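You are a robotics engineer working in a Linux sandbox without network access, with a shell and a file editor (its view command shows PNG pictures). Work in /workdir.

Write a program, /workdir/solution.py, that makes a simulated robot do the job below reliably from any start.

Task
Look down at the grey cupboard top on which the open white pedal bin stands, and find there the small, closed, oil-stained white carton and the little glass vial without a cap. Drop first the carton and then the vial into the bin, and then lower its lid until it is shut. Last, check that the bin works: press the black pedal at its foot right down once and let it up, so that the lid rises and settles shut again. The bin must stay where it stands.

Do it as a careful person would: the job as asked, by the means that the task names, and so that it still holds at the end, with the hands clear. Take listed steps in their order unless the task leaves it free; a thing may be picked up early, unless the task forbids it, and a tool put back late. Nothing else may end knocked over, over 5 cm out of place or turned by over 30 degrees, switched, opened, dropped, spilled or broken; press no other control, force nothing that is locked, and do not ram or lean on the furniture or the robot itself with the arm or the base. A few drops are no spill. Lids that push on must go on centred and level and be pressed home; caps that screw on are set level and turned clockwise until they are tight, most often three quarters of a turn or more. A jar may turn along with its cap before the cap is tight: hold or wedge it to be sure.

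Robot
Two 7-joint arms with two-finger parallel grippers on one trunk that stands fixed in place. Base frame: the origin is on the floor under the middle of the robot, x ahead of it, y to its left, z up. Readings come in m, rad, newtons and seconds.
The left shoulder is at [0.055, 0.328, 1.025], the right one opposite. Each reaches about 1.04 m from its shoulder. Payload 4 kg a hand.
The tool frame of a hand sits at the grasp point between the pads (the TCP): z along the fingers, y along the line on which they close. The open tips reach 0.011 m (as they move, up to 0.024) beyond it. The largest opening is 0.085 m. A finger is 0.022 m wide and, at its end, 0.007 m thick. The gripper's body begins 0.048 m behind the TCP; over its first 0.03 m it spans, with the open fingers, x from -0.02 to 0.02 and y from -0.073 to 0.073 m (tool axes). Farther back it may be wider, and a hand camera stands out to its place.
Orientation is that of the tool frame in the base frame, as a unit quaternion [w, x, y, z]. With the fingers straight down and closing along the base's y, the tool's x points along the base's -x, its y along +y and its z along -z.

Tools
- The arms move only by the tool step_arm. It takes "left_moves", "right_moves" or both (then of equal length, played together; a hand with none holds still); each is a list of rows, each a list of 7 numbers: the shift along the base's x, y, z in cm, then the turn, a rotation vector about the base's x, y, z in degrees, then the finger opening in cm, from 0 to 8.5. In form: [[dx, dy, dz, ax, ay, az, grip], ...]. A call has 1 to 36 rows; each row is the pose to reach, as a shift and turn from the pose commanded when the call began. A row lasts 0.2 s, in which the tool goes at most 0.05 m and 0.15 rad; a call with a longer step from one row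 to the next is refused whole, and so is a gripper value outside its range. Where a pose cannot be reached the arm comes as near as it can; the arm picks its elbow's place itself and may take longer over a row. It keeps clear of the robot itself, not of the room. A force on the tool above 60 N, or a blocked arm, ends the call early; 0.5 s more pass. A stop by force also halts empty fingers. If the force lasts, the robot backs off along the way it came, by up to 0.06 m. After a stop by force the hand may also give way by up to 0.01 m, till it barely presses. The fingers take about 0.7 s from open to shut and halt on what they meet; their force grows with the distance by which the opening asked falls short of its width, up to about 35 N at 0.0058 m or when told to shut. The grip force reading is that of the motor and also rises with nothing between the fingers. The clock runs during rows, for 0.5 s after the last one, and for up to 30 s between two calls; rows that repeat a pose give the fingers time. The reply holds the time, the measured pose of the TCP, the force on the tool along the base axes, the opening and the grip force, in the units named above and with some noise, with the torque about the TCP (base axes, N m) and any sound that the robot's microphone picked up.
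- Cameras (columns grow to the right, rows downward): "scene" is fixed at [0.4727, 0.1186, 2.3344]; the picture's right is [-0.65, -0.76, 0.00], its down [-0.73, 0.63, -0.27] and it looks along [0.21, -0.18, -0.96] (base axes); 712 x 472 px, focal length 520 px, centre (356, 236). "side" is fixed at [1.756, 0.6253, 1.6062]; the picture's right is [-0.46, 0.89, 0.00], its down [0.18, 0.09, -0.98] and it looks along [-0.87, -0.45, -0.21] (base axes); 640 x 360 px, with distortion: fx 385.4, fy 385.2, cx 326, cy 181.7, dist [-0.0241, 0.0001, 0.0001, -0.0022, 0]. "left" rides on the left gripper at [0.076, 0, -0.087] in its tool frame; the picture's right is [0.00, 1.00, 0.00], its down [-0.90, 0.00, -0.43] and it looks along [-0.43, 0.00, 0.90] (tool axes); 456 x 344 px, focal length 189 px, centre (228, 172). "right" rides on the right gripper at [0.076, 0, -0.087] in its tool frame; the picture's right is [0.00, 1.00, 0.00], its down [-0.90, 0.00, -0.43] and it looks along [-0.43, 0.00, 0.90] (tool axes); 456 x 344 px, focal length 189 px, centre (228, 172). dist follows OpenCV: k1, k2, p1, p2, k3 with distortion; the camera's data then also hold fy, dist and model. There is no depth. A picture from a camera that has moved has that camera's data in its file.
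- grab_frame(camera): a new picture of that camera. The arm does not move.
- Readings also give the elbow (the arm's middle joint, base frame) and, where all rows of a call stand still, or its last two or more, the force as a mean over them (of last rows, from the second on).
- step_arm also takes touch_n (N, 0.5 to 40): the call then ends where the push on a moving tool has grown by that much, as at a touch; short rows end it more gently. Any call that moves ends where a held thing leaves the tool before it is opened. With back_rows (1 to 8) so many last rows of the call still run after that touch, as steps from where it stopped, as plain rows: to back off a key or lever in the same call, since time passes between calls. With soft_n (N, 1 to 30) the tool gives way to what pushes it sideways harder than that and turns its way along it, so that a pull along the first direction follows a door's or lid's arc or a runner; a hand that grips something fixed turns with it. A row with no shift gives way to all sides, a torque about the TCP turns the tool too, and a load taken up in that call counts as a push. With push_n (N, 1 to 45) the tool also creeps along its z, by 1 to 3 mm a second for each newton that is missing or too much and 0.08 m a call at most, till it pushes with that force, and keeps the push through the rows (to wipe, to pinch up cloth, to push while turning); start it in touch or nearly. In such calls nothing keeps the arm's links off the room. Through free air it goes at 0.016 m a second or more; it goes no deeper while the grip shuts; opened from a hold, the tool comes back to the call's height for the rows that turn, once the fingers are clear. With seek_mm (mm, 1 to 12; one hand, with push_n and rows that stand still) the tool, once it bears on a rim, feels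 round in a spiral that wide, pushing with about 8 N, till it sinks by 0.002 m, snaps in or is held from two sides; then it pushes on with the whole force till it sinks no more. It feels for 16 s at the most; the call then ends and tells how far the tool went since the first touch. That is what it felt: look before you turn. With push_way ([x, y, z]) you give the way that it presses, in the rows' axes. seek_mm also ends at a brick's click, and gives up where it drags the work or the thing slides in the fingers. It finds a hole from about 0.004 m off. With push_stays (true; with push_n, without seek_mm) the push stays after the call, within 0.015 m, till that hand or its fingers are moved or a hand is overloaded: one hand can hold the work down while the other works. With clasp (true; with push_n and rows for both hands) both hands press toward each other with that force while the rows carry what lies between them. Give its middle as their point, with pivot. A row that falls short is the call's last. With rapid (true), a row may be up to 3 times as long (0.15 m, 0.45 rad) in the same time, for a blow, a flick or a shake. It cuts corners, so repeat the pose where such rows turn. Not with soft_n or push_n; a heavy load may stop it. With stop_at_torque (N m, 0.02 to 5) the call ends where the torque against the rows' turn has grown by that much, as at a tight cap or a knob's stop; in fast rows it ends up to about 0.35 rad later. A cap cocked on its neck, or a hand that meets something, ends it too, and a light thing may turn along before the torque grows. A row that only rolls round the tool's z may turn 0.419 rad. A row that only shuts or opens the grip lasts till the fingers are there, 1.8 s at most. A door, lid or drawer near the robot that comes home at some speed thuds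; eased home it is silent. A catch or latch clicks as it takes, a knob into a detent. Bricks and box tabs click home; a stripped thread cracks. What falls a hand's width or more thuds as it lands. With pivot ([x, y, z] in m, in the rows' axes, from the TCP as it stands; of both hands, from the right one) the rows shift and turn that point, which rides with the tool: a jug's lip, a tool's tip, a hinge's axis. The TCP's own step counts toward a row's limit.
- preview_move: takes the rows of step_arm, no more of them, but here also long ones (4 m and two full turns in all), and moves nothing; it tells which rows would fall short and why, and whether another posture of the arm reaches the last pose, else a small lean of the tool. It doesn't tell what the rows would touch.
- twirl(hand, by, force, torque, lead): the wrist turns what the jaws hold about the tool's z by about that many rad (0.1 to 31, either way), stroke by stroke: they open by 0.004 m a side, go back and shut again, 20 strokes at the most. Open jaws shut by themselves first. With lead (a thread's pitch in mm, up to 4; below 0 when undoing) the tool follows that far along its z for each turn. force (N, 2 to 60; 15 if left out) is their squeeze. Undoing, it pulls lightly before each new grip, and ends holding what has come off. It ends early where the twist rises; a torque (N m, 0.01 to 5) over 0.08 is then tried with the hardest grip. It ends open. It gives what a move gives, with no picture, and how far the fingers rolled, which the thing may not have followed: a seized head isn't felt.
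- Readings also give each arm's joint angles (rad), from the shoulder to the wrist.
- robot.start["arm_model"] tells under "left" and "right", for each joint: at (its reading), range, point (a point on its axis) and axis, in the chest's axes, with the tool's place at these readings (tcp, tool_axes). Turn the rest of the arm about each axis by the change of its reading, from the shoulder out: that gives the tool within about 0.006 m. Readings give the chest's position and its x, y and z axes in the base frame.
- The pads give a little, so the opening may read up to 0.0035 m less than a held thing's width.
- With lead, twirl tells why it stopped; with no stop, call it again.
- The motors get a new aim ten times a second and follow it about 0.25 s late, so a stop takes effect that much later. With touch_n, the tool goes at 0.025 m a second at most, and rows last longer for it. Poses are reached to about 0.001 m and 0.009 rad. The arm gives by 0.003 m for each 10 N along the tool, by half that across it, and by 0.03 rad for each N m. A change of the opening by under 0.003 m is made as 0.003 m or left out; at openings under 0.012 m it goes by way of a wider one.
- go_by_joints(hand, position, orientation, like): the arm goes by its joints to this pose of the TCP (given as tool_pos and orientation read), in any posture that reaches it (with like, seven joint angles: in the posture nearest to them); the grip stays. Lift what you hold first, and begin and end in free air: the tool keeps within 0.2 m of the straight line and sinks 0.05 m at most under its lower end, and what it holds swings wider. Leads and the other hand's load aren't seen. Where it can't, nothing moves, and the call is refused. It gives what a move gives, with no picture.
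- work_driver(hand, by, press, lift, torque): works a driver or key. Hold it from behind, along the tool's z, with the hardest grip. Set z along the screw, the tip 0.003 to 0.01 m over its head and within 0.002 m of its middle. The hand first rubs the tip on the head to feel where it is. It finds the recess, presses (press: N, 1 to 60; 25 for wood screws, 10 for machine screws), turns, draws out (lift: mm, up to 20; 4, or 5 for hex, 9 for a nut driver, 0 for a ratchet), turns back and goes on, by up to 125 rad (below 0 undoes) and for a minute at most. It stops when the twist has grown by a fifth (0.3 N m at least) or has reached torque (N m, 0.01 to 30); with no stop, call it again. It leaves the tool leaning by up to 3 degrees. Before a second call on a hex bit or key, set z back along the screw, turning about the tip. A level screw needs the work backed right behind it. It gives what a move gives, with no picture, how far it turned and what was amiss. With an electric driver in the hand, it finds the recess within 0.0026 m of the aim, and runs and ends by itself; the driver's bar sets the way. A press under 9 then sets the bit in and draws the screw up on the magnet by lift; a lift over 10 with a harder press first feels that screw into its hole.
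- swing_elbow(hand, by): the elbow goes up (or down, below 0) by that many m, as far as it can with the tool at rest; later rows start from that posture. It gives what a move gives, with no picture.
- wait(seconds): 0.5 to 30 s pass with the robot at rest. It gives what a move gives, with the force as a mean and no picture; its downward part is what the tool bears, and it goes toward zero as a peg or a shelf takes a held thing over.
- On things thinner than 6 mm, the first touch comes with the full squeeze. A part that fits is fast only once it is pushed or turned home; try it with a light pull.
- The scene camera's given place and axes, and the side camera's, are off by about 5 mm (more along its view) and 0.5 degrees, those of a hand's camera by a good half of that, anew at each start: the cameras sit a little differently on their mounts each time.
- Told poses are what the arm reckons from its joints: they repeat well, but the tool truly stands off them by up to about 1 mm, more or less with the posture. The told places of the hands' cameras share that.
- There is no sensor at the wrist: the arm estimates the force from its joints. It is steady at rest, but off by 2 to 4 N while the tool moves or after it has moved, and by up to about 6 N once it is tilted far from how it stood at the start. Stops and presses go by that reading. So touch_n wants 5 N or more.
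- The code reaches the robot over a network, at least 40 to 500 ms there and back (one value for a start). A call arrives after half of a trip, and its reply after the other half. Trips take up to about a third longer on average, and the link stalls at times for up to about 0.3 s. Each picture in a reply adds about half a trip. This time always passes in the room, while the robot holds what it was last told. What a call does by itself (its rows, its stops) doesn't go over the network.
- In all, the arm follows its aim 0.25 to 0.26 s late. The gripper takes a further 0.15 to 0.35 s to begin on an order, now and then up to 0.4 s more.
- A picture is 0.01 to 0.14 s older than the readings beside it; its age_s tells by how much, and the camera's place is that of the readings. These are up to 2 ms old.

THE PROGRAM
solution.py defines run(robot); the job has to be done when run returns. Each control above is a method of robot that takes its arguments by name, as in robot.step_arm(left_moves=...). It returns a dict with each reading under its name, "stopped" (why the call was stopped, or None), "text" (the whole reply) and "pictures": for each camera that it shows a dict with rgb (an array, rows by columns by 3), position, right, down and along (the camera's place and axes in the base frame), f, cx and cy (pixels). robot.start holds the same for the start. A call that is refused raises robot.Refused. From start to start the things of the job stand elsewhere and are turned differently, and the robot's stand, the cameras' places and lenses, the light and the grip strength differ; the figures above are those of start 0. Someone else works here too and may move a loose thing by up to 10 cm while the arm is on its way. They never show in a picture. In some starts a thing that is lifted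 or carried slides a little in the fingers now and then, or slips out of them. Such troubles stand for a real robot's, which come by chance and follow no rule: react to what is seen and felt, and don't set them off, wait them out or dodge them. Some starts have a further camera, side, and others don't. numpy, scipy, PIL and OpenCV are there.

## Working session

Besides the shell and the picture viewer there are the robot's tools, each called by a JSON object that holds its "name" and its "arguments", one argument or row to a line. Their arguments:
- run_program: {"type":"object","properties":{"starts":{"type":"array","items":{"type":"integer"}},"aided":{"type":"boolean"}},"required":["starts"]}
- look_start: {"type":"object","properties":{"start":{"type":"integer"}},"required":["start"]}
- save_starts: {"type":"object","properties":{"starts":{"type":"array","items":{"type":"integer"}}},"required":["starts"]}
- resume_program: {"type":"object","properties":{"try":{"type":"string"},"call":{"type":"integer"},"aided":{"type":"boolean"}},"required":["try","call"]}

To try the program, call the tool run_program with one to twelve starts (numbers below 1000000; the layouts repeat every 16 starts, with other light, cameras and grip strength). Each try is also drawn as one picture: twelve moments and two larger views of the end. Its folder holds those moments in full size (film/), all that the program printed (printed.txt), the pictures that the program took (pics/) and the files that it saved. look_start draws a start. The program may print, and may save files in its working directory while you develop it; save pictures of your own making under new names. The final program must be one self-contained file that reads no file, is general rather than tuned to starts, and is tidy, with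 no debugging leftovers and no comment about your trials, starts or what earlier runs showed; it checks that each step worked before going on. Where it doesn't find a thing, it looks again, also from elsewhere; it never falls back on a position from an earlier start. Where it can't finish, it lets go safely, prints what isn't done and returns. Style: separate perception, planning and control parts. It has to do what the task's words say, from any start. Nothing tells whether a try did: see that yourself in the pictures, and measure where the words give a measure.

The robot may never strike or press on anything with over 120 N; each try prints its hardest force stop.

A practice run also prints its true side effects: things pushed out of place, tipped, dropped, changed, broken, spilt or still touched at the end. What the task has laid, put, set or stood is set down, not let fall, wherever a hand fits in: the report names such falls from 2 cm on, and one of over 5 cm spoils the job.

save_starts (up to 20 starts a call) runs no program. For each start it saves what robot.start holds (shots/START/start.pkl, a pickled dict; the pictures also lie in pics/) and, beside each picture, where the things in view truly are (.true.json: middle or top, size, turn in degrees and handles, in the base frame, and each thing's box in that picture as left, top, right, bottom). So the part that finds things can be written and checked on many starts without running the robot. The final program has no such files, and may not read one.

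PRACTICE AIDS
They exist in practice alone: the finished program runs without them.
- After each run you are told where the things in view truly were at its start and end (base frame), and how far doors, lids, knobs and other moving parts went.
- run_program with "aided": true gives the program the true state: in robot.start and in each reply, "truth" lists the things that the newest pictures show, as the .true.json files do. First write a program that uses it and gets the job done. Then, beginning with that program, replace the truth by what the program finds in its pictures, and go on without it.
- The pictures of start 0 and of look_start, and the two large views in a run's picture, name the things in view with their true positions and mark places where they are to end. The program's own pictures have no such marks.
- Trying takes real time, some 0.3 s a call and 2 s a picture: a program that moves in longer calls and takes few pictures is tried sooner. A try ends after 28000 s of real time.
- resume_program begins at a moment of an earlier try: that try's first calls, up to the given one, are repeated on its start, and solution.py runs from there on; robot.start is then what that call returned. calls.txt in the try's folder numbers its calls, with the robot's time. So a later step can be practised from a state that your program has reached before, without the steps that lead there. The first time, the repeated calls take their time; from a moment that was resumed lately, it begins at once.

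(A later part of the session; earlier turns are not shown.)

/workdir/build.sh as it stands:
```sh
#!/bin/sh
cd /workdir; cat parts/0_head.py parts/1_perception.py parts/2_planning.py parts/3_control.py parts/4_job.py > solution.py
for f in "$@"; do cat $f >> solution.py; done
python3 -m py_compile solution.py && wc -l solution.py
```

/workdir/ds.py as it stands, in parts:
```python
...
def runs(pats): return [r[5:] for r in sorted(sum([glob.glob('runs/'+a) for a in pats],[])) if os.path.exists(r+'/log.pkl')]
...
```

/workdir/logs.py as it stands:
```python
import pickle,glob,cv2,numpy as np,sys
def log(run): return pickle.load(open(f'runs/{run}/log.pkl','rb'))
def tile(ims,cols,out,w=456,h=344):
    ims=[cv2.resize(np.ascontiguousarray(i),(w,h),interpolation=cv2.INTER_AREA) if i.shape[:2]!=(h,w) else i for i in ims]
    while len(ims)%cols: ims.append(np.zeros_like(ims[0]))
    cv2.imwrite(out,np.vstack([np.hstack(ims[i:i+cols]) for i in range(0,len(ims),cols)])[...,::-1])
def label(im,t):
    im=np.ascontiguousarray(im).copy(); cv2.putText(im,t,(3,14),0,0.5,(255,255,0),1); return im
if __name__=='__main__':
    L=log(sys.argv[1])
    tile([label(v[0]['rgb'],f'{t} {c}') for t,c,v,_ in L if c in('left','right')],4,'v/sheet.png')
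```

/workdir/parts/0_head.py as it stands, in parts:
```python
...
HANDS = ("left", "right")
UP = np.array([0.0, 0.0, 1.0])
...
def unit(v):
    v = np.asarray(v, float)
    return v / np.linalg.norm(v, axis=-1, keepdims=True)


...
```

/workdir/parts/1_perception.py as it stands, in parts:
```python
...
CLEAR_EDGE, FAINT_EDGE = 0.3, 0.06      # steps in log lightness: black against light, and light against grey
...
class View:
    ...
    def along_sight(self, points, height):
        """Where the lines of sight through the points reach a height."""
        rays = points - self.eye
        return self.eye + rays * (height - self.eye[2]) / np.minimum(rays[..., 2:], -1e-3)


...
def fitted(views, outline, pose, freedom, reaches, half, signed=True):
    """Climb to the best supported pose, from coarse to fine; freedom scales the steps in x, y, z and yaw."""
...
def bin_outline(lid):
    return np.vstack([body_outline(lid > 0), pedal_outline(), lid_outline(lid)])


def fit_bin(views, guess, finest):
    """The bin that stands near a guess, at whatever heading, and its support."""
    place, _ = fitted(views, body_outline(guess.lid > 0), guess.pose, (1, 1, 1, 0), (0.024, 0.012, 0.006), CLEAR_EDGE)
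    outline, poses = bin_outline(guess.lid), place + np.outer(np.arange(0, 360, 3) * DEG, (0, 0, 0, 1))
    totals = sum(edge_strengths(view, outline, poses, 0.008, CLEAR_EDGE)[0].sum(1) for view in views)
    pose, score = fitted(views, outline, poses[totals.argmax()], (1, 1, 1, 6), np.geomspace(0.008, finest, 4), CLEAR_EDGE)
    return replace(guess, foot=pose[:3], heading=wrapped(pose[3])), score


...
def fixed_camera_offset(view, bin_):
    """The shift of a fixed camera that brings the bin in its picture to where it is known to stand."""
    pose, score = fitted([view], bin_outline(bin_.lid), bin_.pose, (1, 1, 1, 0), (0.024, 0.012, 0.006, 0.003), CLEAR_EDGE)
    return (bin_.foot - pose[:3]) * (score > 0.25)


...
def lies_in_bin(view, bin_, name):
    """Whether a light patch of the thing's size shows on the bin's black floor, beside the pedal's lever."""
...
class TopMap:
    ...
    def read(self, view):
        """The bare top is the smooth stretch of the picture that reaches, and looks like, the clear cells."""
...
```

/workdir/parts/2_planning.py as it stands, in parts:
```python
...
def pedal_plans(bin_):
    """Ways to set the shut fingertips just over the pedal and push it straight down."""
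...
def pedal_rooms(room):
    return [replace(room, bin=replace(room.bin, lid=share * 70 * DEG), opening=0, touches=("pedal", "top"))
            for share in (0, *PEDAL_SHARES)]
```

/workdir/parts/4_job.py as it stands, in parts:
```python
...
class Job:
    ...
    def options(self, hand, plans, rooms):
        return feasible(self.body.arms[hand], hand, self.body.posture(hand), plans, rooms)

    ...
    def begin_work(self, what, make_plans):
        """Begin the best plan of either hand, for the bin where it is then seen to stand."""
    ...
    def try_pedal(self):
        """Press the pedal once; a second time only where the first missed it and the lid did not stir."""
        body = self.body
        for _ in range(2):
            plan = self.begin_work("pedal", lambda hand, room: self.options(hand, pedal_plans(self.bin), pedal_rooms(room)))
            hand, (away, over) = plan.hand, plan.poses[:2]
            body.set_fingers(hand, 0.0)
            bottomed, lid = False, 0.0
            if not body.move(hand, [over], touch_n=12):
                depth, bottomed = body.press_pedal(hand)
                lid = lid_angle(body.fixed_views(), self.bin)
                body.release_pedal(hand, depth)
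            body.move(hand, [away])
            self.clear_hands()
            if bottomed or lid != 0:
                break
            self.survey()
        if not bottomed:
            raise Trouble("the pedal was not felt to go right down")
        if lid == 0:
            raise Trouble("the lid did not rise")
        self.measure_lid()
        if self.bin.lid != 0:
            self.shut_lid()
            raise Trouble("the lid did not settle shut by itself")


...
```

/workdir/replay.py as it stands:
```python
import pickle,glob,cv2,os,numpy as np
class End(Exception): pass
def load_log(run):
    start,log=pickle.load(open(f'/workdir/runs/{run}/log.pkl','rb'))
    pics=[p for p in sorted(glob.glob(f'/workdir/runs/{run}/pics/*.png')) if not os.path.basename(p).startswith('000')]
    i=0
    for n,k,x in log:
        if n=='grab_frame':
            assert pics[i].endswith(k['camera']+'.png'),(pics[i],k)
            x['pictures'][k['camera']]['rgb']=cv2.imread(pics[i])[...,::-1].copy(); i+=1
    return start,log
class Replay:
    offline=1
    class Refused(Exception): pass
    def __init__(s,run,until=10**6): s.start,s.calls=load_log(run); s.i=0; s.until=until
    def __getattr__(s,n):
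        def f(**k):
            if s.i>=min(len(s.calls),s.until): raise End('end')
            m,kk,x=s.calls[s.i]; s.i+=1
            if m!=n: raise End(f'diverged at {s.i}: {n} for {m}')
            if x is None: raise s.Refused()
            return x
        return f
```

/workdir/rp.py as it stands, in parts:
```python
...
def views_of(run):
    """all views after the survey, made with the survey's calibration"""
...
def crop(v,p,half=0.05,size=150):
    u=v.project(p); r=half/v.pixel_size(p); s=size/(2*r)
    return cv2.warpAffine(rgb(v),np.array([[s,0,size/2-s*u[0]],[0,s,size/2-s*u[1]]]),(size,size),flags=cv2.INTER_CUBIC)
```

{"name": "run_program", "arguments": {
  "starts": [162,178,168,169,170,172],
  "aided": true
}}

```text
start 162: the program ran to its end; ended at 299 s after 113 calls; force stops 0; side effects: none; picture: runs/029_start162/film.png
truly, at the start (base frame, m): oil-stained carton middle [0.585, 0.474, 0.88], turned 59.0 degrees; bin top [0.635, 0.08, 0.884], turned -135.0 degrees; capless vial middle [0.595, -0.211, 0.877], turned -83.0 degrees; pedal bin lid middle [0.74, -0.025, 1.334], turned to 94.0 degrees (shut 0.0, open 94.0); pedal middle [0.529, 0.186, 0.899], turned to -0.0 degrees (shut 0.0, open 6.0); carton lid middle [0.585, 0.474, 0.902], turned to -0.0 degrees (shut 0.0, open 165.0); pedal bin middle [0.635, 0.08, 1.032], turned -135.0 degrees
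truly, at the end (base frame, m): oil-stained carton middle [0.585, 0.474, 0.88], turned 59.0 degrees; bin top [0.635, 0.08, 0.884], turned -135.0 degrees; capless vial middle [0.691, 0.159, 0.891], turned -40.0 degrees; pedal bin lid middle [0.74, -0.025, 1.334], turned to 94.0 degrees (shut 0.0, open 94.0); pedal middle [0.529, 0.186, 0.899], turned to -0.0 degrees (shut 0.0, open 6.0); pedal bin middle [0.635, 0.08, 1.032], turned -135.0 degrees; spray bottle trigger middle [0.52, -0.828, 1.045], turned to -0.0 degrees (shut 0.0, open 20.0)
truly, parts that move: pedal bin lid turns from 0 (shut) to 94 (open) degrees: 94 at the start, 94 to 94 on the way, 94 at the end; pedal turns from 0 (shut) to 6 (open) degrees: -0 at the start, -0 to -0 on the way, -0 at the end; carton lid turns from 0 (shut) to 165 (open) degrees: -0 at the start, -0 to -0 on the way, -0 at the end; spray bottle trigger turns from 0 (shut) to 20 (open) degrees: -0 at the start, -0 to -0 on the way, -0 at the end; sample box lid turns from 0 (shut) to 115 (open) degrees: -0 at the start, -0 to -0 on the way, -0 at the end; right supply cupboard door turns from 0 (shut) to 105 (open) degrees: 0 at the start, 0 to 0 on the way, 0 at the end
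bin 0.637 0.079 0.861 134.5; #30 vial 0.597 -0.212 0 0.73(6); T 0.595 -0.211 0.877 y-83 t0 r0.293; #33 v r 2.0 o52 t12 l0; near 0.76 0.47 ; grip 22N; 
DROP up0.17 #50 vial 0.703 -0.213 157 ALT 0.53(3); T 0.701 -0.212 0.867 y69 t92 r0.298; #53 v r 4.2 o34 t24 l0; near 0.64 0.68 ; grip 22N; 
DROP up0.10 #70 vial 0.618 -0.192 331 ALT 0.78(3); T 0.615 -0.190 0.867 y71 t92 r0.270; #73 v r 2.6 o52 t12 l0; near 0.77 0.82 ; grip 22N; 
DROP r0.15 #90 vial 0.554 -0.072 215 ALT 0.69(3); T 0.551 -0.073 0.867 y-54 t92 r0.175; #93 v r 1.9 o52 t36 l0; near 0.73 0.77 ; grip 21N; OK;

start 178: the program ran to its end; ended at 312 s after 118 calls; force stops 0; side effects: none; picture: runs/029_start178/film.png
truly, at the start (base frame, m): oil-stained carton middle [0.585, 0.474, 0.88], turned 59.0 degrees; bin top [0.635, 0.08, 0.884], turned -135.0 degrees; capless vial middle [0.595, -0.211, 0.877], turned -83.0 degrees; pedal bin lid middle [0.74, -0.025, 1.334], turned to 94.0 degrees (shut 0.0, open 94.0); pedal middle [0.529, 0.186, 0.899], turned to -0.0 degrees (shut 0.0, open 6.0); carton lid middle [0.585, 0.474, 0.902], turned to -0.0 degrees (shut 0.0, open 165.0); pedal bin middle [0.635, 0.08, 1.032], turned -135.0 degrees
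truly, at the end (base frame, m): oil-stained carton middle [0.585, 0.474, 0.88], turned 59.0 degrees; bin top [0.635, 0.08, 0.884], turned -135.0 degrees; capless vial middle [0.727, -0.041, 0.867], turned 164.0 degrees; pedal bin lid middle [0.74, -0.025, 1.334], turned to 94.0 degrees (shut 0.0, open 94.0); pedal middle [0.529, 0.186, 0.899], turned to -0.0 degrees (shut 0.0, open 6.0); pedal bin middle [0.635, 0.08, 1.032], turned -135.0 degrees; box of nitrile gloves middle [0.795, -0.15, 0.893], turned -90.0 degrees; roll of bin bags middle [0.824, 0.15, 0.886], turned -86.0 degrees
truly, parts that move: pedal bin lid turns from 0 (shut) to 94 (open) degrees: 94 at the start, 94 to 94 on the way, 94 at the end; pedal turns from 0 (shut) to 6 (open) degrees: -0 at the start, -0 to -0 on the way, -0 at the end; carton lid turns from 0 (shut) to 165 (open) degrees: -0 at the start, -0 to -0 on the way, -0 at the end; spray bottle trigger turns from 0 (shut) to 20 (open) degrees: -0 at the start, -0 to -0 on the way, -0 at the end; sample box lid turns from 0 (shut) to 115 (open) degrees: -0 at the start, -0 to -0 on the way, -0 at the end
bin 0.636 0.081 0.859 135.1; #30 vial 0.597 -0.208 0 0.70(6); T 0.595 -0.211 0.877 y-83 t0 r0.294; #33 v r 1.9 o52 t12 l0; near 0.82 0.54 ; grip 36N; 
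DROP r0.29 #50 vial 0.691 -0.206 177 ALT 0.69(3); T 0.688 -0.209 0.867 y-93 t92 r0.294; #53 v r 2.3 o52 t24 l0; near 0.69 0.69 ; grip 36N; 
DROP up0.14 #68 vial 0.670 -0.216 15 ALT 0.68(2); T 0.667 -0.220 0.867 y-76 t92 r0.302; #71 v r 2.3 o52 t24 l0; near 0.70 0.75 ; grip 36N; 
DROP r0.18 #118 vial 0.731 -0.035 258 ALT 0.47(11); T 0.727 -0.041 0.867 y164 t92 r0.152; TROUBLE there is no free way to the vial;

start 168: the program ran to its end; ended at 485 s after 179 calls; force stops 0; side effects: capless vial on the floor; picture: runs/029_start168/film.png
truly, at the start (base frame, m): oil-stained carton middle [0.613, 0.313, 0.88], turned 113.0 degrees; bin top [0.679, -0.07, 0.884], turned -135.0 degrees; capless vial middle [0.632, -0.391, 0.877], turned -175.0 degrees; pedal bin lid middle [0.784, -0.175, 1.334], turned to 94.0 degrees (shut 0.0, open 94.0); pedal middle [0.573, 0.036, 0.899], turned to -0.0 degrees (shut 0.0, open 6.0); carton lid middle [0.613, 0.313, 0.902], turned to -0.0 degrees (shut 0.0, open 165.0); pedal bin middle [0.679, -0.07, 1.032], turned -135.0 degrees
truly, at the end (base frame, m): oil-stained carton middle [0.613, 0.313, 0.88], turned 113.0 degrees; bin top [0.679, -0.07, 0.884], turned -135.0 degrees; capless vial middle [-0.053, -0.431, 0.007], turned -105.0 degrees; pedal bin lid middle [0.784, -0.175, 1.334], turned to 94.0 degrees (shut 0.0, open 94.0); pedal middle [0.573, 0.036, 0.899], turned to -0.0 degrees (shut 0.0, open 6.0); pedal bin middle [0.679, -0.07, 1.032], turned -135.0 degrees
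truly, parts that move: pedal bin lid turns from 0 (shut) to 94 (open) degrees: 94 at the start, 94 to 94 on the way, 94 at the end; pedal turns from 0 (shut) to 6 (open) degrees: -0 at the start, -0 to -0 on the way, -0 at the end; carton lid turns from 0 (shut) to 165 (open) degrees: -0 at the start, -0 to -0 on the way, -0 at the end; sample box lid turns from 0 (shut) to 115 (open) degrees: -0 at the start, -0 to -0 on the way, -0 at the end
bin 0.679 -0.072 0.862 134.1; #29 vial 0.633 -0.391 0 0.74(6); T 0.632 -0.391 0.877 y-175 t0 r0.323; #32 v r 1.5 o52 t12 l0; near 0.82 0.65 ; grip 35N; 
DROP r0.29 #49 vial 0.742 -0.289 200 ALT 0.64(3); T 0.742 -0.288 0.867 y-70 t92 r0.225; #52 v r 3.6 o52 t24 l0; GONE 0.39 ; #57 vial 0.746 -0.286 0 0.59(2); T 0.742 -0.288 0.867 y-70 t92 r0.225; #60 v r 3.2 o52 t36 l0; near 0.67 0.68 ; grip 35N; 
DROP up0.22 #77 vial 0.701 -0.369 346 ALT 0.79(3); T 0.700 -0.368 0.867 y79 t92 r0.297; #80 v r 2.4 o52 t24 l0; near 0.80 0.81 ; grip 35N; 
DROP r0.22 #173 vial None 0.34(21); T -0.053 -0.431 0.007 y-105 t92 r0.816; unseen; TROUBLE the vial was not found;

start 169: the program ran to its end; ended at 340 s after 137 calls; force stops 0; side effects: capless vial on the floor; picture: runs/029_start169/film.png
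truly, at the start (base frame, m): oil-stained carton middle [0.579, 0.329, 0.88], turned -20.0 degrees; bin top [0.663, -0.02, 0.884], turned -135.0 degrees; capless vial middle [0.62, -0.394, 0.877], turned 41.0 degrees; pedal bin lid middle [0.768, -0.125, 1.334], turned to 94.0 degrees (shut 0.0, open 94.0); pedal middle [0.557, 0.086, 0.899], turned to -0.0 degrees (shut 0.0, open 6.0); carton lid middle [0.579, 0.329, 0.902], turned to -0.0 degrees (shut 0.0, open 165.0)
truly, at the end (base frame, m): oil-stained carton middle [0.579, 0.329, 0.88], turned -20.0 degrees; bin top [0.663, -0.02, 0.884], turned -135.0 degrees; capless vial middle [0.493, -0.443, 0.007], turned -151.0 degrees; pedal bin lid middle [0.768, -0.125, 1.334], turned to 94.0 degrees (shut 0.0, open 94.0); pedal middle [0.557, 0.086, 0.899], turned to -0.0 degrees (shut 0.0, open 6.0); pedal bin middle [0.663, -0.02, 1.032], turned -135.0 degrees
truly, parts that move: pedal bin lid turns from 0 (shut) to 94 (open) degrees: 94 at the start, 94 to 94 on the way, 94 at the end; pedal turns from 0 (shut) to 6 (open) degrees: -0 at the start, -0 to -0 on the way, -0 at the end; carton lid turns from 0 (shut) to 165 (open) degrees: -0 at the start, -0 to -0 on the way, -0 at the end; sample box lid turns from 0 (shut) to 115 (open) degrees: -0 at the start, -0 to -0 on the way, -0 at the end; spray bottle trigger turns from 0 (shut) to 20 (open) degrees: -0 at the start, -0 to -0 on the way, -0 at the end
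bin 0.662 -0.021 0.859 134.2; #28 vial 0.623 -0.396 0 0.73(6); T 0.620 -0.394 0.877 y41 t0 r0.376; #31 v r 2.0 o52 t12 l0; near 0.79 0.73 ; grip 45N; 
DROP up0.06 #48 vial 0.767 -0.385 0 ALT 0.68(3); T 0.761 -0.383 0.867 y91 t92 r0.376; #51 v r 6.2 o34 t36 l0; near 0.66 0.64 ; grip 44N; 
DROP r0.21 #131 vial None 0.23(17); T 0.493 -0.443 0.007 y-151 t92 r0.455; unseen; TROUBLE the vial was not found;

start 170: the program ran to its end; ended at 230 s after 85 calls; force stops 0; side effects: none; picture: runs/029_start170/film.png
truly, at the start (base frame, m): oil-stained carton middle [0.656, 0.25, 0.88], turned -153.0 degrees; bin top [0.68, -0.012, 0.884], turned -135.0 degrees; capless vial middle [0.601, -0.289, 0.877], turned -92.0 degrees; pedal bin lid middle [0.785, -0.117, 1.334], turned to 94.0 degrees (shut 0.0, open 94.0); pedal middle [0.574, 0.094, 0.899], turned to -0.0 degrees (shut 0.0, open 6.0); carton lid middle [0.656, 0.25, 0.902], turned to -0.0 degrees (shut 0.0, open 165.0)
truly, at the end (base frame, m): oil-stained carton middle [0.656, 0.25, 0.88], turned -153.0 degrees; bin top [0.68, -0.012, 0.884], turned -135.0 degrees; capless vial middle [0.764, -0.149, 0.867], turned -32.0 degrees; pedal bin lid middle [0.785, -0.117, 1.334], turned to 94.0 degrees (shut 0.0, open 94.0); pedal middle [0.574, 0.094, 0.899], turned to -0.0 degrees (shut 0.0, open 6.0); pedal bin middle [0.68, -0.012, 1.032], turned -135.0 degrees; box of nitrile gloves middle [0.84, -0.242, 0.893], turned -90.0 degrees; roll of bin bags middle [0.869, 0.058, 0.886], turned -86.0 degrees; sample box lid middle [0.658, -0.6, 0.868], turned to -0.0 degrees (shut 0.0, open 115.0); lidded sample box middle [0.66, -0.6, 0.843], turned -94.0 degrees; carton lid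 middle [0.656, 0.25, 0.902], turned to -0.0 degrees (shut 0.0, open 165.0)
truly, parts that move: pedal bin lid turns from 0 (shut) to 94 (open) degrees: 94 at the start, 94 to 94 on the way, 94 at the end; pedal turns from 0 (shut) to 6 (open) degrees: -0 at the start, -0 to -0 on the way, -0 at the end; carton lid turns from 0 (shut) to 165 (open) degrees: -0 at the start, -0 to -0 on the way, -0 at the end; spray bottle trigger turns from 0 (shut) to 20 (open) degrees: -0 at the start, -0 to -0 on the way, -0 at the end; sample box lid turns from 0 (shut) to 115 (open) degrees: -0 at the start, -0 to -0 on the way, -0 at the end; front dust flap turns from 0 (shut) to 150 (open) degrees: -0 at the start, -0 to -0 on the way, -0 at the end
bin 0.682 -0.011 0.859 135.1; #28 vial 0.603 -0.288 0 0.74(6); T 0.601 -0.289 0.877 y-92 t0 r0.290; #31 v r 1.3 o52 t12 l0; near 0.50 0.47 ; grip 20N; 
DROP r0.24 #85 vial 0.770 -0.147 60 ALT 0.42(13); T 0.764 -0.149 0.867 y-32 t92 r0.160; TROUBLE there is no free way to the vial;

start 172: the program ran to its end; ended at 179 s after 68 calls; force stops 0; side effects: none; picture: runs/029_start172/film.png
truly, at the start (base frame, m): oil-stained carton middle [0.649, 0.278, 0.88], turned -60.0 degrees; bin top [0.68, -0.045, 0.884], turned -135.0 degrees; capless vial middle [0.645, -0.342, 0.877], turned -20.0 degrees; pedal bin lid middle [0.785, -0.15, 1.334], turned to 94.0 degrees (shut 0.0, open 94.0); pedal middle [0.574, 0.061, 0.899], turned to -0.0 degrees (shut 0.0, open 6.0); carton lid middle [0.649, 0.278, 0.902], turned to -0.0 degrees (shut 0.0, open 165.0)
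truly, at the end (base frame, m): oil-stained carton middle [0.649, 0.278, 0.88], turned -60.0 degrees; bin top [0.68, -0.045, 0.884], turned -135.0 degrees; capless vial middle [0.735, -0.171, 0.867], turned -90.0 degrees; pedal bin lid middle [0.785, -0.15, 1.334], turned to 94.0 degrees (shut 0.0, open 94.0); pedal middle [0.574, 0.061, 0.899], turned to -0.0 degrees (shut 0.0, open 6.0); pedal bin middle [0.68, -0.045, 1.032], turned -135.0 degrees; box of nitrile gloves middle [0.84, -0.275, 0.893], turned -90.0 degrees; roll of bin bags middle [0.869, 0.025, 0.886], turned -86.0 degrees
truly, parts that move: pedal bin lid turns from 0 (shut) to 94 (open) degrees: 94 at the start, 94 to 94 on the way, 94 at the end; pedal turns from 0 (shut) to 6 (open) degrees: -0 at the start, -0 to -0 on the way, -0 at the end; carton lid turns from 0 (shut) to 165 (open) degrees: -0 at the start, -0 to -0 on the way, -0 at the end
bin 0.681 -0.045 0.860 134.6; #28 vial 0.647 -0.340 0 0.75(6); T 0.645 -0.342 0.877 y-20 t0 r0.299; #31 v r 1.8 o52 t24 l0; near 0.76 0.81 ; grip 44N; 
DROP r0.20 #48 vial 0.748 -0.250 14 ALT 0.60(3); T 0.745 -0.252 0.867 y-76 t92 r0.217; #51 v r 4.1 o52 t36 l0; near 0.57 0.53 ; grip 44N; 
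DROP r0.19 #68 vial 0.737 -0.170 2 ALT 0.63(3); T 0.735 -0.171 0.867 y-90 t92 r0.137; TROUBLE there is no free way to the vial;
```

```bash
cd /workdir; cat t13.py; cat > t31.py <<'E'
exec(open('rp.py').read())
import time
cases=[('029_start178',(0.731,-0.035),258),('029_start170',(0.770,-0.147),60),('029_start172',(0.737,-0.170),2)]
ims=[]
for run,xy,yaw in cases:
    B,top,V,sv=views_of(run)
    p=np.array([*xy,B.foot[2]])
    for i,c,v,T,now in V[-3:]:
        if c in HANDS: ims.append(label(crop(v,p,0.2,300),'%s %d'%(run,i)))
tile(ims,4,'v/a.png',300,300)
E
python3 t31.py
```

```text
exec(open('rp.py').read())
import time
name=sys.argv[1]
def desc(p): return '%.1f,o%.0f,t%.0f,l%.0f'%(p.cost,1000*p.opening,np.arccos(-p.poses[0][1][2,2])/DEG,np.arcsin(abs(p.poses[0][1][2,1]))/DEG)+(',d%.0f'%(azimuth_of(p.poses[4][0]-p.poses[3][0])/DEG) if not p.opening else '')
def setup(r):
    B,top,V,sv=views_of(r); R=Replay(r); job=Job(R); job.bin=B; job.top=top
    job.body.state=[x for m,k,x in R.calls[:sv[-1][0]] if m=='go_by_joints'][-1]
    for h in HANDS:
        arm=job.body.arms[h]; p=job.options(h,park_plans(arm),[job.room(h)])[0]; c,rr=arm.balls(p.first[None],0.085); job.parked[h]=(c[0],rr)
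    return B,top,V,job
def best(job,t):
    for ch in CLUTTER_HEIGHTS:
        ps=[p for h in HANDS for p in job.pick_plans(h,job.room(h,clutter_height=ch),t)]
        if ps: return desc(min(ps,key=lambda p:p.cost))+'*'*(ch<0.05)
    return 'X'
if name!='-':
  for r in sys.argv[2:]:
    B,top,V,job=setup(r)
    for az in ((70,100) if name=='carton' else (225,260)):
      for rel in (0,45,90):
        out=[]
        for gap in ((0.002,0.015,0.03) if name=='carton' else (0.0,0.006,0.015)):
            size=CARTON_SIZE if name=='carton' else LYING_VIAL_SIZE
            d=0.125
            while Thing(name,B.foot+d*level(az*DEG),(az+rel)*DEG,size).distance(B.foot)<0.125+gap: d+=0.001
            t=Thing(name,B.foot+d*level(az*DEG),(az+rel)*DEG,size)
            top.to_clutter=top.measure_clutter() if name!='carton' else np.where(np.linalg.norm(top.cells-t.foot,axis=-1)<0.2,np.maximum(top.to_clutter,0.1),top.to_clutter)
            t0=time.time(); out.append('%d:%s'%(gap*1000,best(job,t)))
        print(r[9:],az,rel,' '.join(out),'%.0fs'%(time.time()-t0),flush=True)
```

View /workdir/v/a.png

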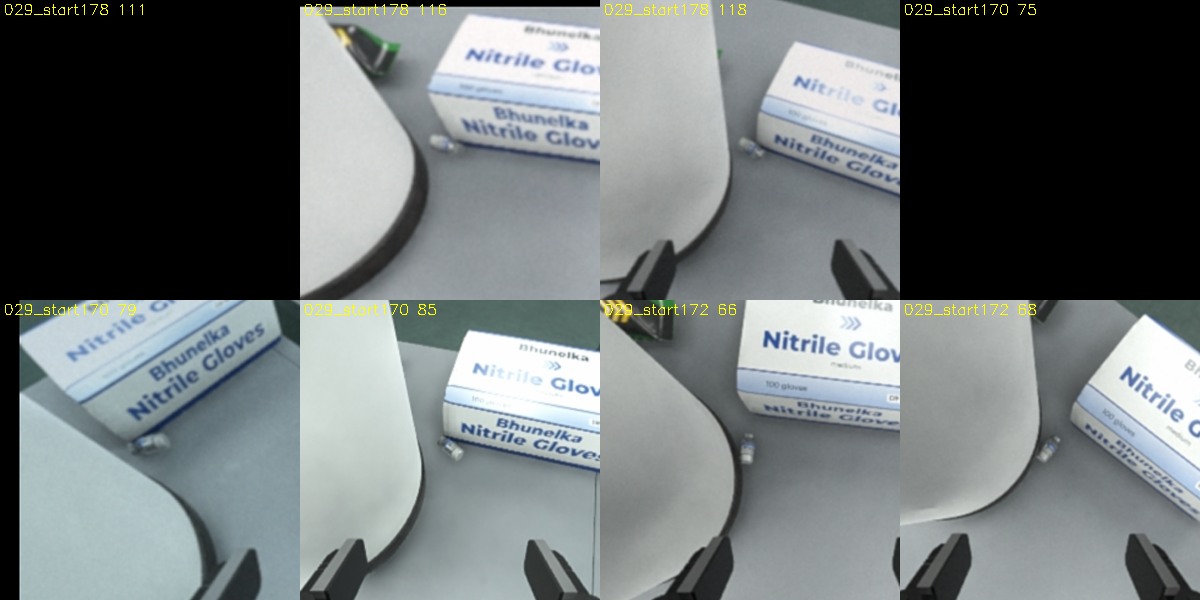

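```bash
cd /workdir; ./build.sh; python3 - <<'E'
import re,ast,collections
s=open('solution.py').read()
for i,l in enumerate(s.split('\n'),1):
    if len(l)>120: print('LONG',i,len(l),l.strip()[:90])
    if l!=l.rstrip(): print('TRAIL',i)
t=ast.parse(s)
defs=set()
for n in t.body:
    if isinstance(n,(ast.FunctionDef,ast.ClassDef)):
        defs.add(n.name)
        if isinstance(n,ast.ClassDef): defs|={m.name for m in n.body if isinstance(m,ast.FunctionDef)}|{m.target.id for m in n.body if isinstance(m,ast.AnnAssign)}
    elif isinstance(n,ast.Assign): defs|={x.id for tg in n.targets for x in ast.walk(tg) if isinstance(x,ast.Name)}
    elif isinstance(n,(ast.Import,ast.ImportFrom)): defs|={(a.asname or a.name) for a in n.names}
c=collections.Counter(re.findall(r'[A-Za-z_]\w*',s))
print('unused',[d for d in defs if c[d]<2])
print([l for l in s.split('\n') if re.search(r'\b(open\(|print|truth|trial|start\b|pickle)',l)])
E
python3 -m pyflakes solution.py 2>&1 | head; grep -n -B3 -A3 '^# -----.*\(planning\|control\|job\)' solution.py | head -50
```

```text
1593 solution.py
LONG 358 122 pose, score = fitted(views, outline, poses[totals.argmax()], (1, 1, 1, 6), np.geomspace(0.
LONG 376 122 pose, score = fitted([view], bin_outline(bin_.lid), bin_.pose, (1, 1, 1, 0), (0.024, 0.012
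LONG 1554 124 plan = self.begin_work("pedal", lambda hand, room: self.options(hand, pedal_plans(self.bin
unused ['run']
['def straight_edge(start, end, count, lighter, facing=0):', '    return edge(np.linspace(start, end, count + 2)[1:-1], lighter, facing)', '        """Postures to start a search from: the present one, and elbow-up ones that face a point."""', 'def joint_route(arm, room, start, goal, rng):', '    """Postures that lead from start to goal through free air, or None."""', '    at_ends = room.clearance(*arm.balls(np.array([start, goal]), room.opening)).min()', '        vias = start + rng.uniform(0.15, 0.85, (200, 1)) * (goal - start) + rng.normal(0, spread, (200, 7))', '        vias[0] = (start + goal) / 2', '        costs = leg_costs(start, vias) + leg_costs(vias, goal)', '            corners = [start, goal] if best == 0 else [start, vias[best], goal]', '        self.robot, self.state = robot, robot.start', '        chest = np.array(robot.start["chest position"])', '        self.arms = {hand: Arm(robot.start["arm_model"][hand], chest) for hand in HANDS}', '        self.fixed_cameras = [name for name in ("scene", "side") if name in robot.start["pictures"]]', '        print("The job is done.")', '        print(f"Stopped, as {trouble}. Not done: {\', \'.join(steps)}.")']
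python3.13: No module named pyflakes
672-    found = (find_cartons if name == "carton" else find_vials)(top, reading)
673-    return sorted((entry for entry in found if entry[1] >= least), key=lambda entry: -entry[1])
674-
675:# ---------------------------------------------------------------- planning
676-
677-CLEAR_SIGHT = unit([-0.22, 0.0, 1.0])       # a line of sight that passes over the fingers
678-FINGER_BALLS = 8                            # the first balls of the hand's shape
--
1134-    return [replace(room, bin=replace(room.bin, lid=share * 70 * DEG), opening=0, touches=("pedal", "top"))
1135-            for share in (0, *PEDAL_SHARES)]
1136-
1137:# ---------------------------------------------------------------- control
1138-
1139-REFUSED = "the call was refused"
1140-STILL = np.zeros(3), np.zeros(3)
--
1285-                depth = until
1286-
1287-
1288:# ---------------------------------------------------------------- the job
1289-
1290-LIKELY, SURE, STILL_THERE = 0.4, 0.5, 0.15      # scores of a thing: worth a look, found, found where expected
1291-
```

```bash
cd /workdir; python3 - <<'E'
def sub(p,a,b):
    s=open(p).read(); assert s.count(a)==1,(p,a); open(p,'w').write(s.replace(a,b))
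sub('parts/1_perception.py',"""    pose, score = fitted(views, outline, poses[totals.argmax()], (1, 1, 1, 6), np.geomspace(0.008, finest, 4), CLEAR_EDGE)
""","""    reaches = np.geomspace(0.008, finest, 4)
    pose, score = fitted(views, outline, poses[totals.argmax()], (1, 1, 1, 6), reaches, CLEAR_EDGE)
""")
sub('parts/1_perception.py',"""    pose, score = fitted([view], bin_outline(bin_.lid), bin_.pose, (1, 1, 1, 0), (0.024, 0.012, 0.006, 0.003), CLEAR_EDGE)
""","""    reaches = (0.024, 0.012, 0.006, 0.003)
    pose, score = fitted([view], bin_outline(bin_.lid), bin_.pose, (1, 1, 1, 0), reaches, CLEAR_EDGE)
""")
sub('parts/4_job.py',"""            plan = self.begin_work("pedal", lambda hand, room: self.options(hand, pedal_plans(self.bin), pedal_rooms(room)))
""","""            plan = self.begin_work(
                "pedal", lambda hand, room: self.options(hand, pedal_plans(self.bin), pedal_rooms(room)))
""")
for p in ('parts/2_planning.py','parts/3_control.py'):
    s=open(p).read(); open(p,'w').write('\n\n'+s.lstrip('\n'))
E
./build.sh; ls runs | cut -d_ -f1 | uniq -c | tr '\n' ' '; cat ds.py; nproc
cat > t32.py <<'E'
exec(open('ds.py').read())
def one(r):
    B,top,V,sv=views_of(r); out=[]
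    for i,c,v,T,now in V:
        if c in HANDS and np.linalg.norm((v.eye-B.foot)[:2])<0.2 and np.linalg.norm((v.along_sight(v.eye+unit(np.array([0,-0.23,1])@v.axes),B.foot[2]+0.03)-B.foot)[:2])<0.05 and v.eye[2]-B.foot[2]>0.45:
            ins=[n for n,k in (('c','oil-stained carton'),('v','capless vial')) if k not in T or np.linalg.norm((T[k]['centre']-B.foot)[:2])<0.11]
            out.append((r+'#%d'%i,''.join(ins),lies_in_bin(v,B,'carton'),lies_in_bin(v,B,'vial'),crop(v,B.foot+0.03*UP,0.13,120)))
    return out
with Pool(2) as P: W=sum(P.map(one,runs(sys.argv[1:]),1),[])
import collections
print(collections.Counter(w[1:4] for w in W))
tile([label(w[4],'%s %s %d%d'%(w[0][9:],w[1],w[2],w[3])) for w in W if (w[2]!=('c' in w[1]) or w[3]!=('v' in w[1]))][:48],12,'v/a.png',120,120)
E
```

```text
1598 solution.py
      1 002       1 003       1 004       2 005       6 006       1 007       1 008       1 009       1 010       1 011       1 012      12 013       3 014       6 015       8 016      12 017       3 018       6 019       1 020       1 021       8 022      10 023       1 024       2 025       4 026       8 027       8 028       6 029 """cache per run: bin, top, views with truth"""
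exec(open('rp.py').read())
import glob,os
from multiprocessing import Pool
KEY={'vial':'capless vial','carton':'oil-stained carton'}
def runs(pats): return [r[5:] for r in sorted(sum([glob.glob('runs/'+a) for a in pats],[])) if os.path.exists(r+'/log.pkl')]
def truth_of(B,T,name):
    t=T.get(KEY[name])
    if not t: return None
    p=np.array(t['centre'])
    return None if np.linalg.norm((p-B.foot)[:2])<0.12 or p[2]>0.95 or p[2]<0.8 else t
2
```

```bash
cd /workdir; timeout 560 python3 t32.py '013*' '015*' '016*' '018*' '019*' '022*' '023*' '025*' '026*' '027*' '028*' '029*'
```

```text
Counter({('c', True, False): 46, ('', False, False): 19, ('v', False, True): 14, ('cv', True, True): 3, ('cv', True, False): 2, ('v', False, False): 1})
```

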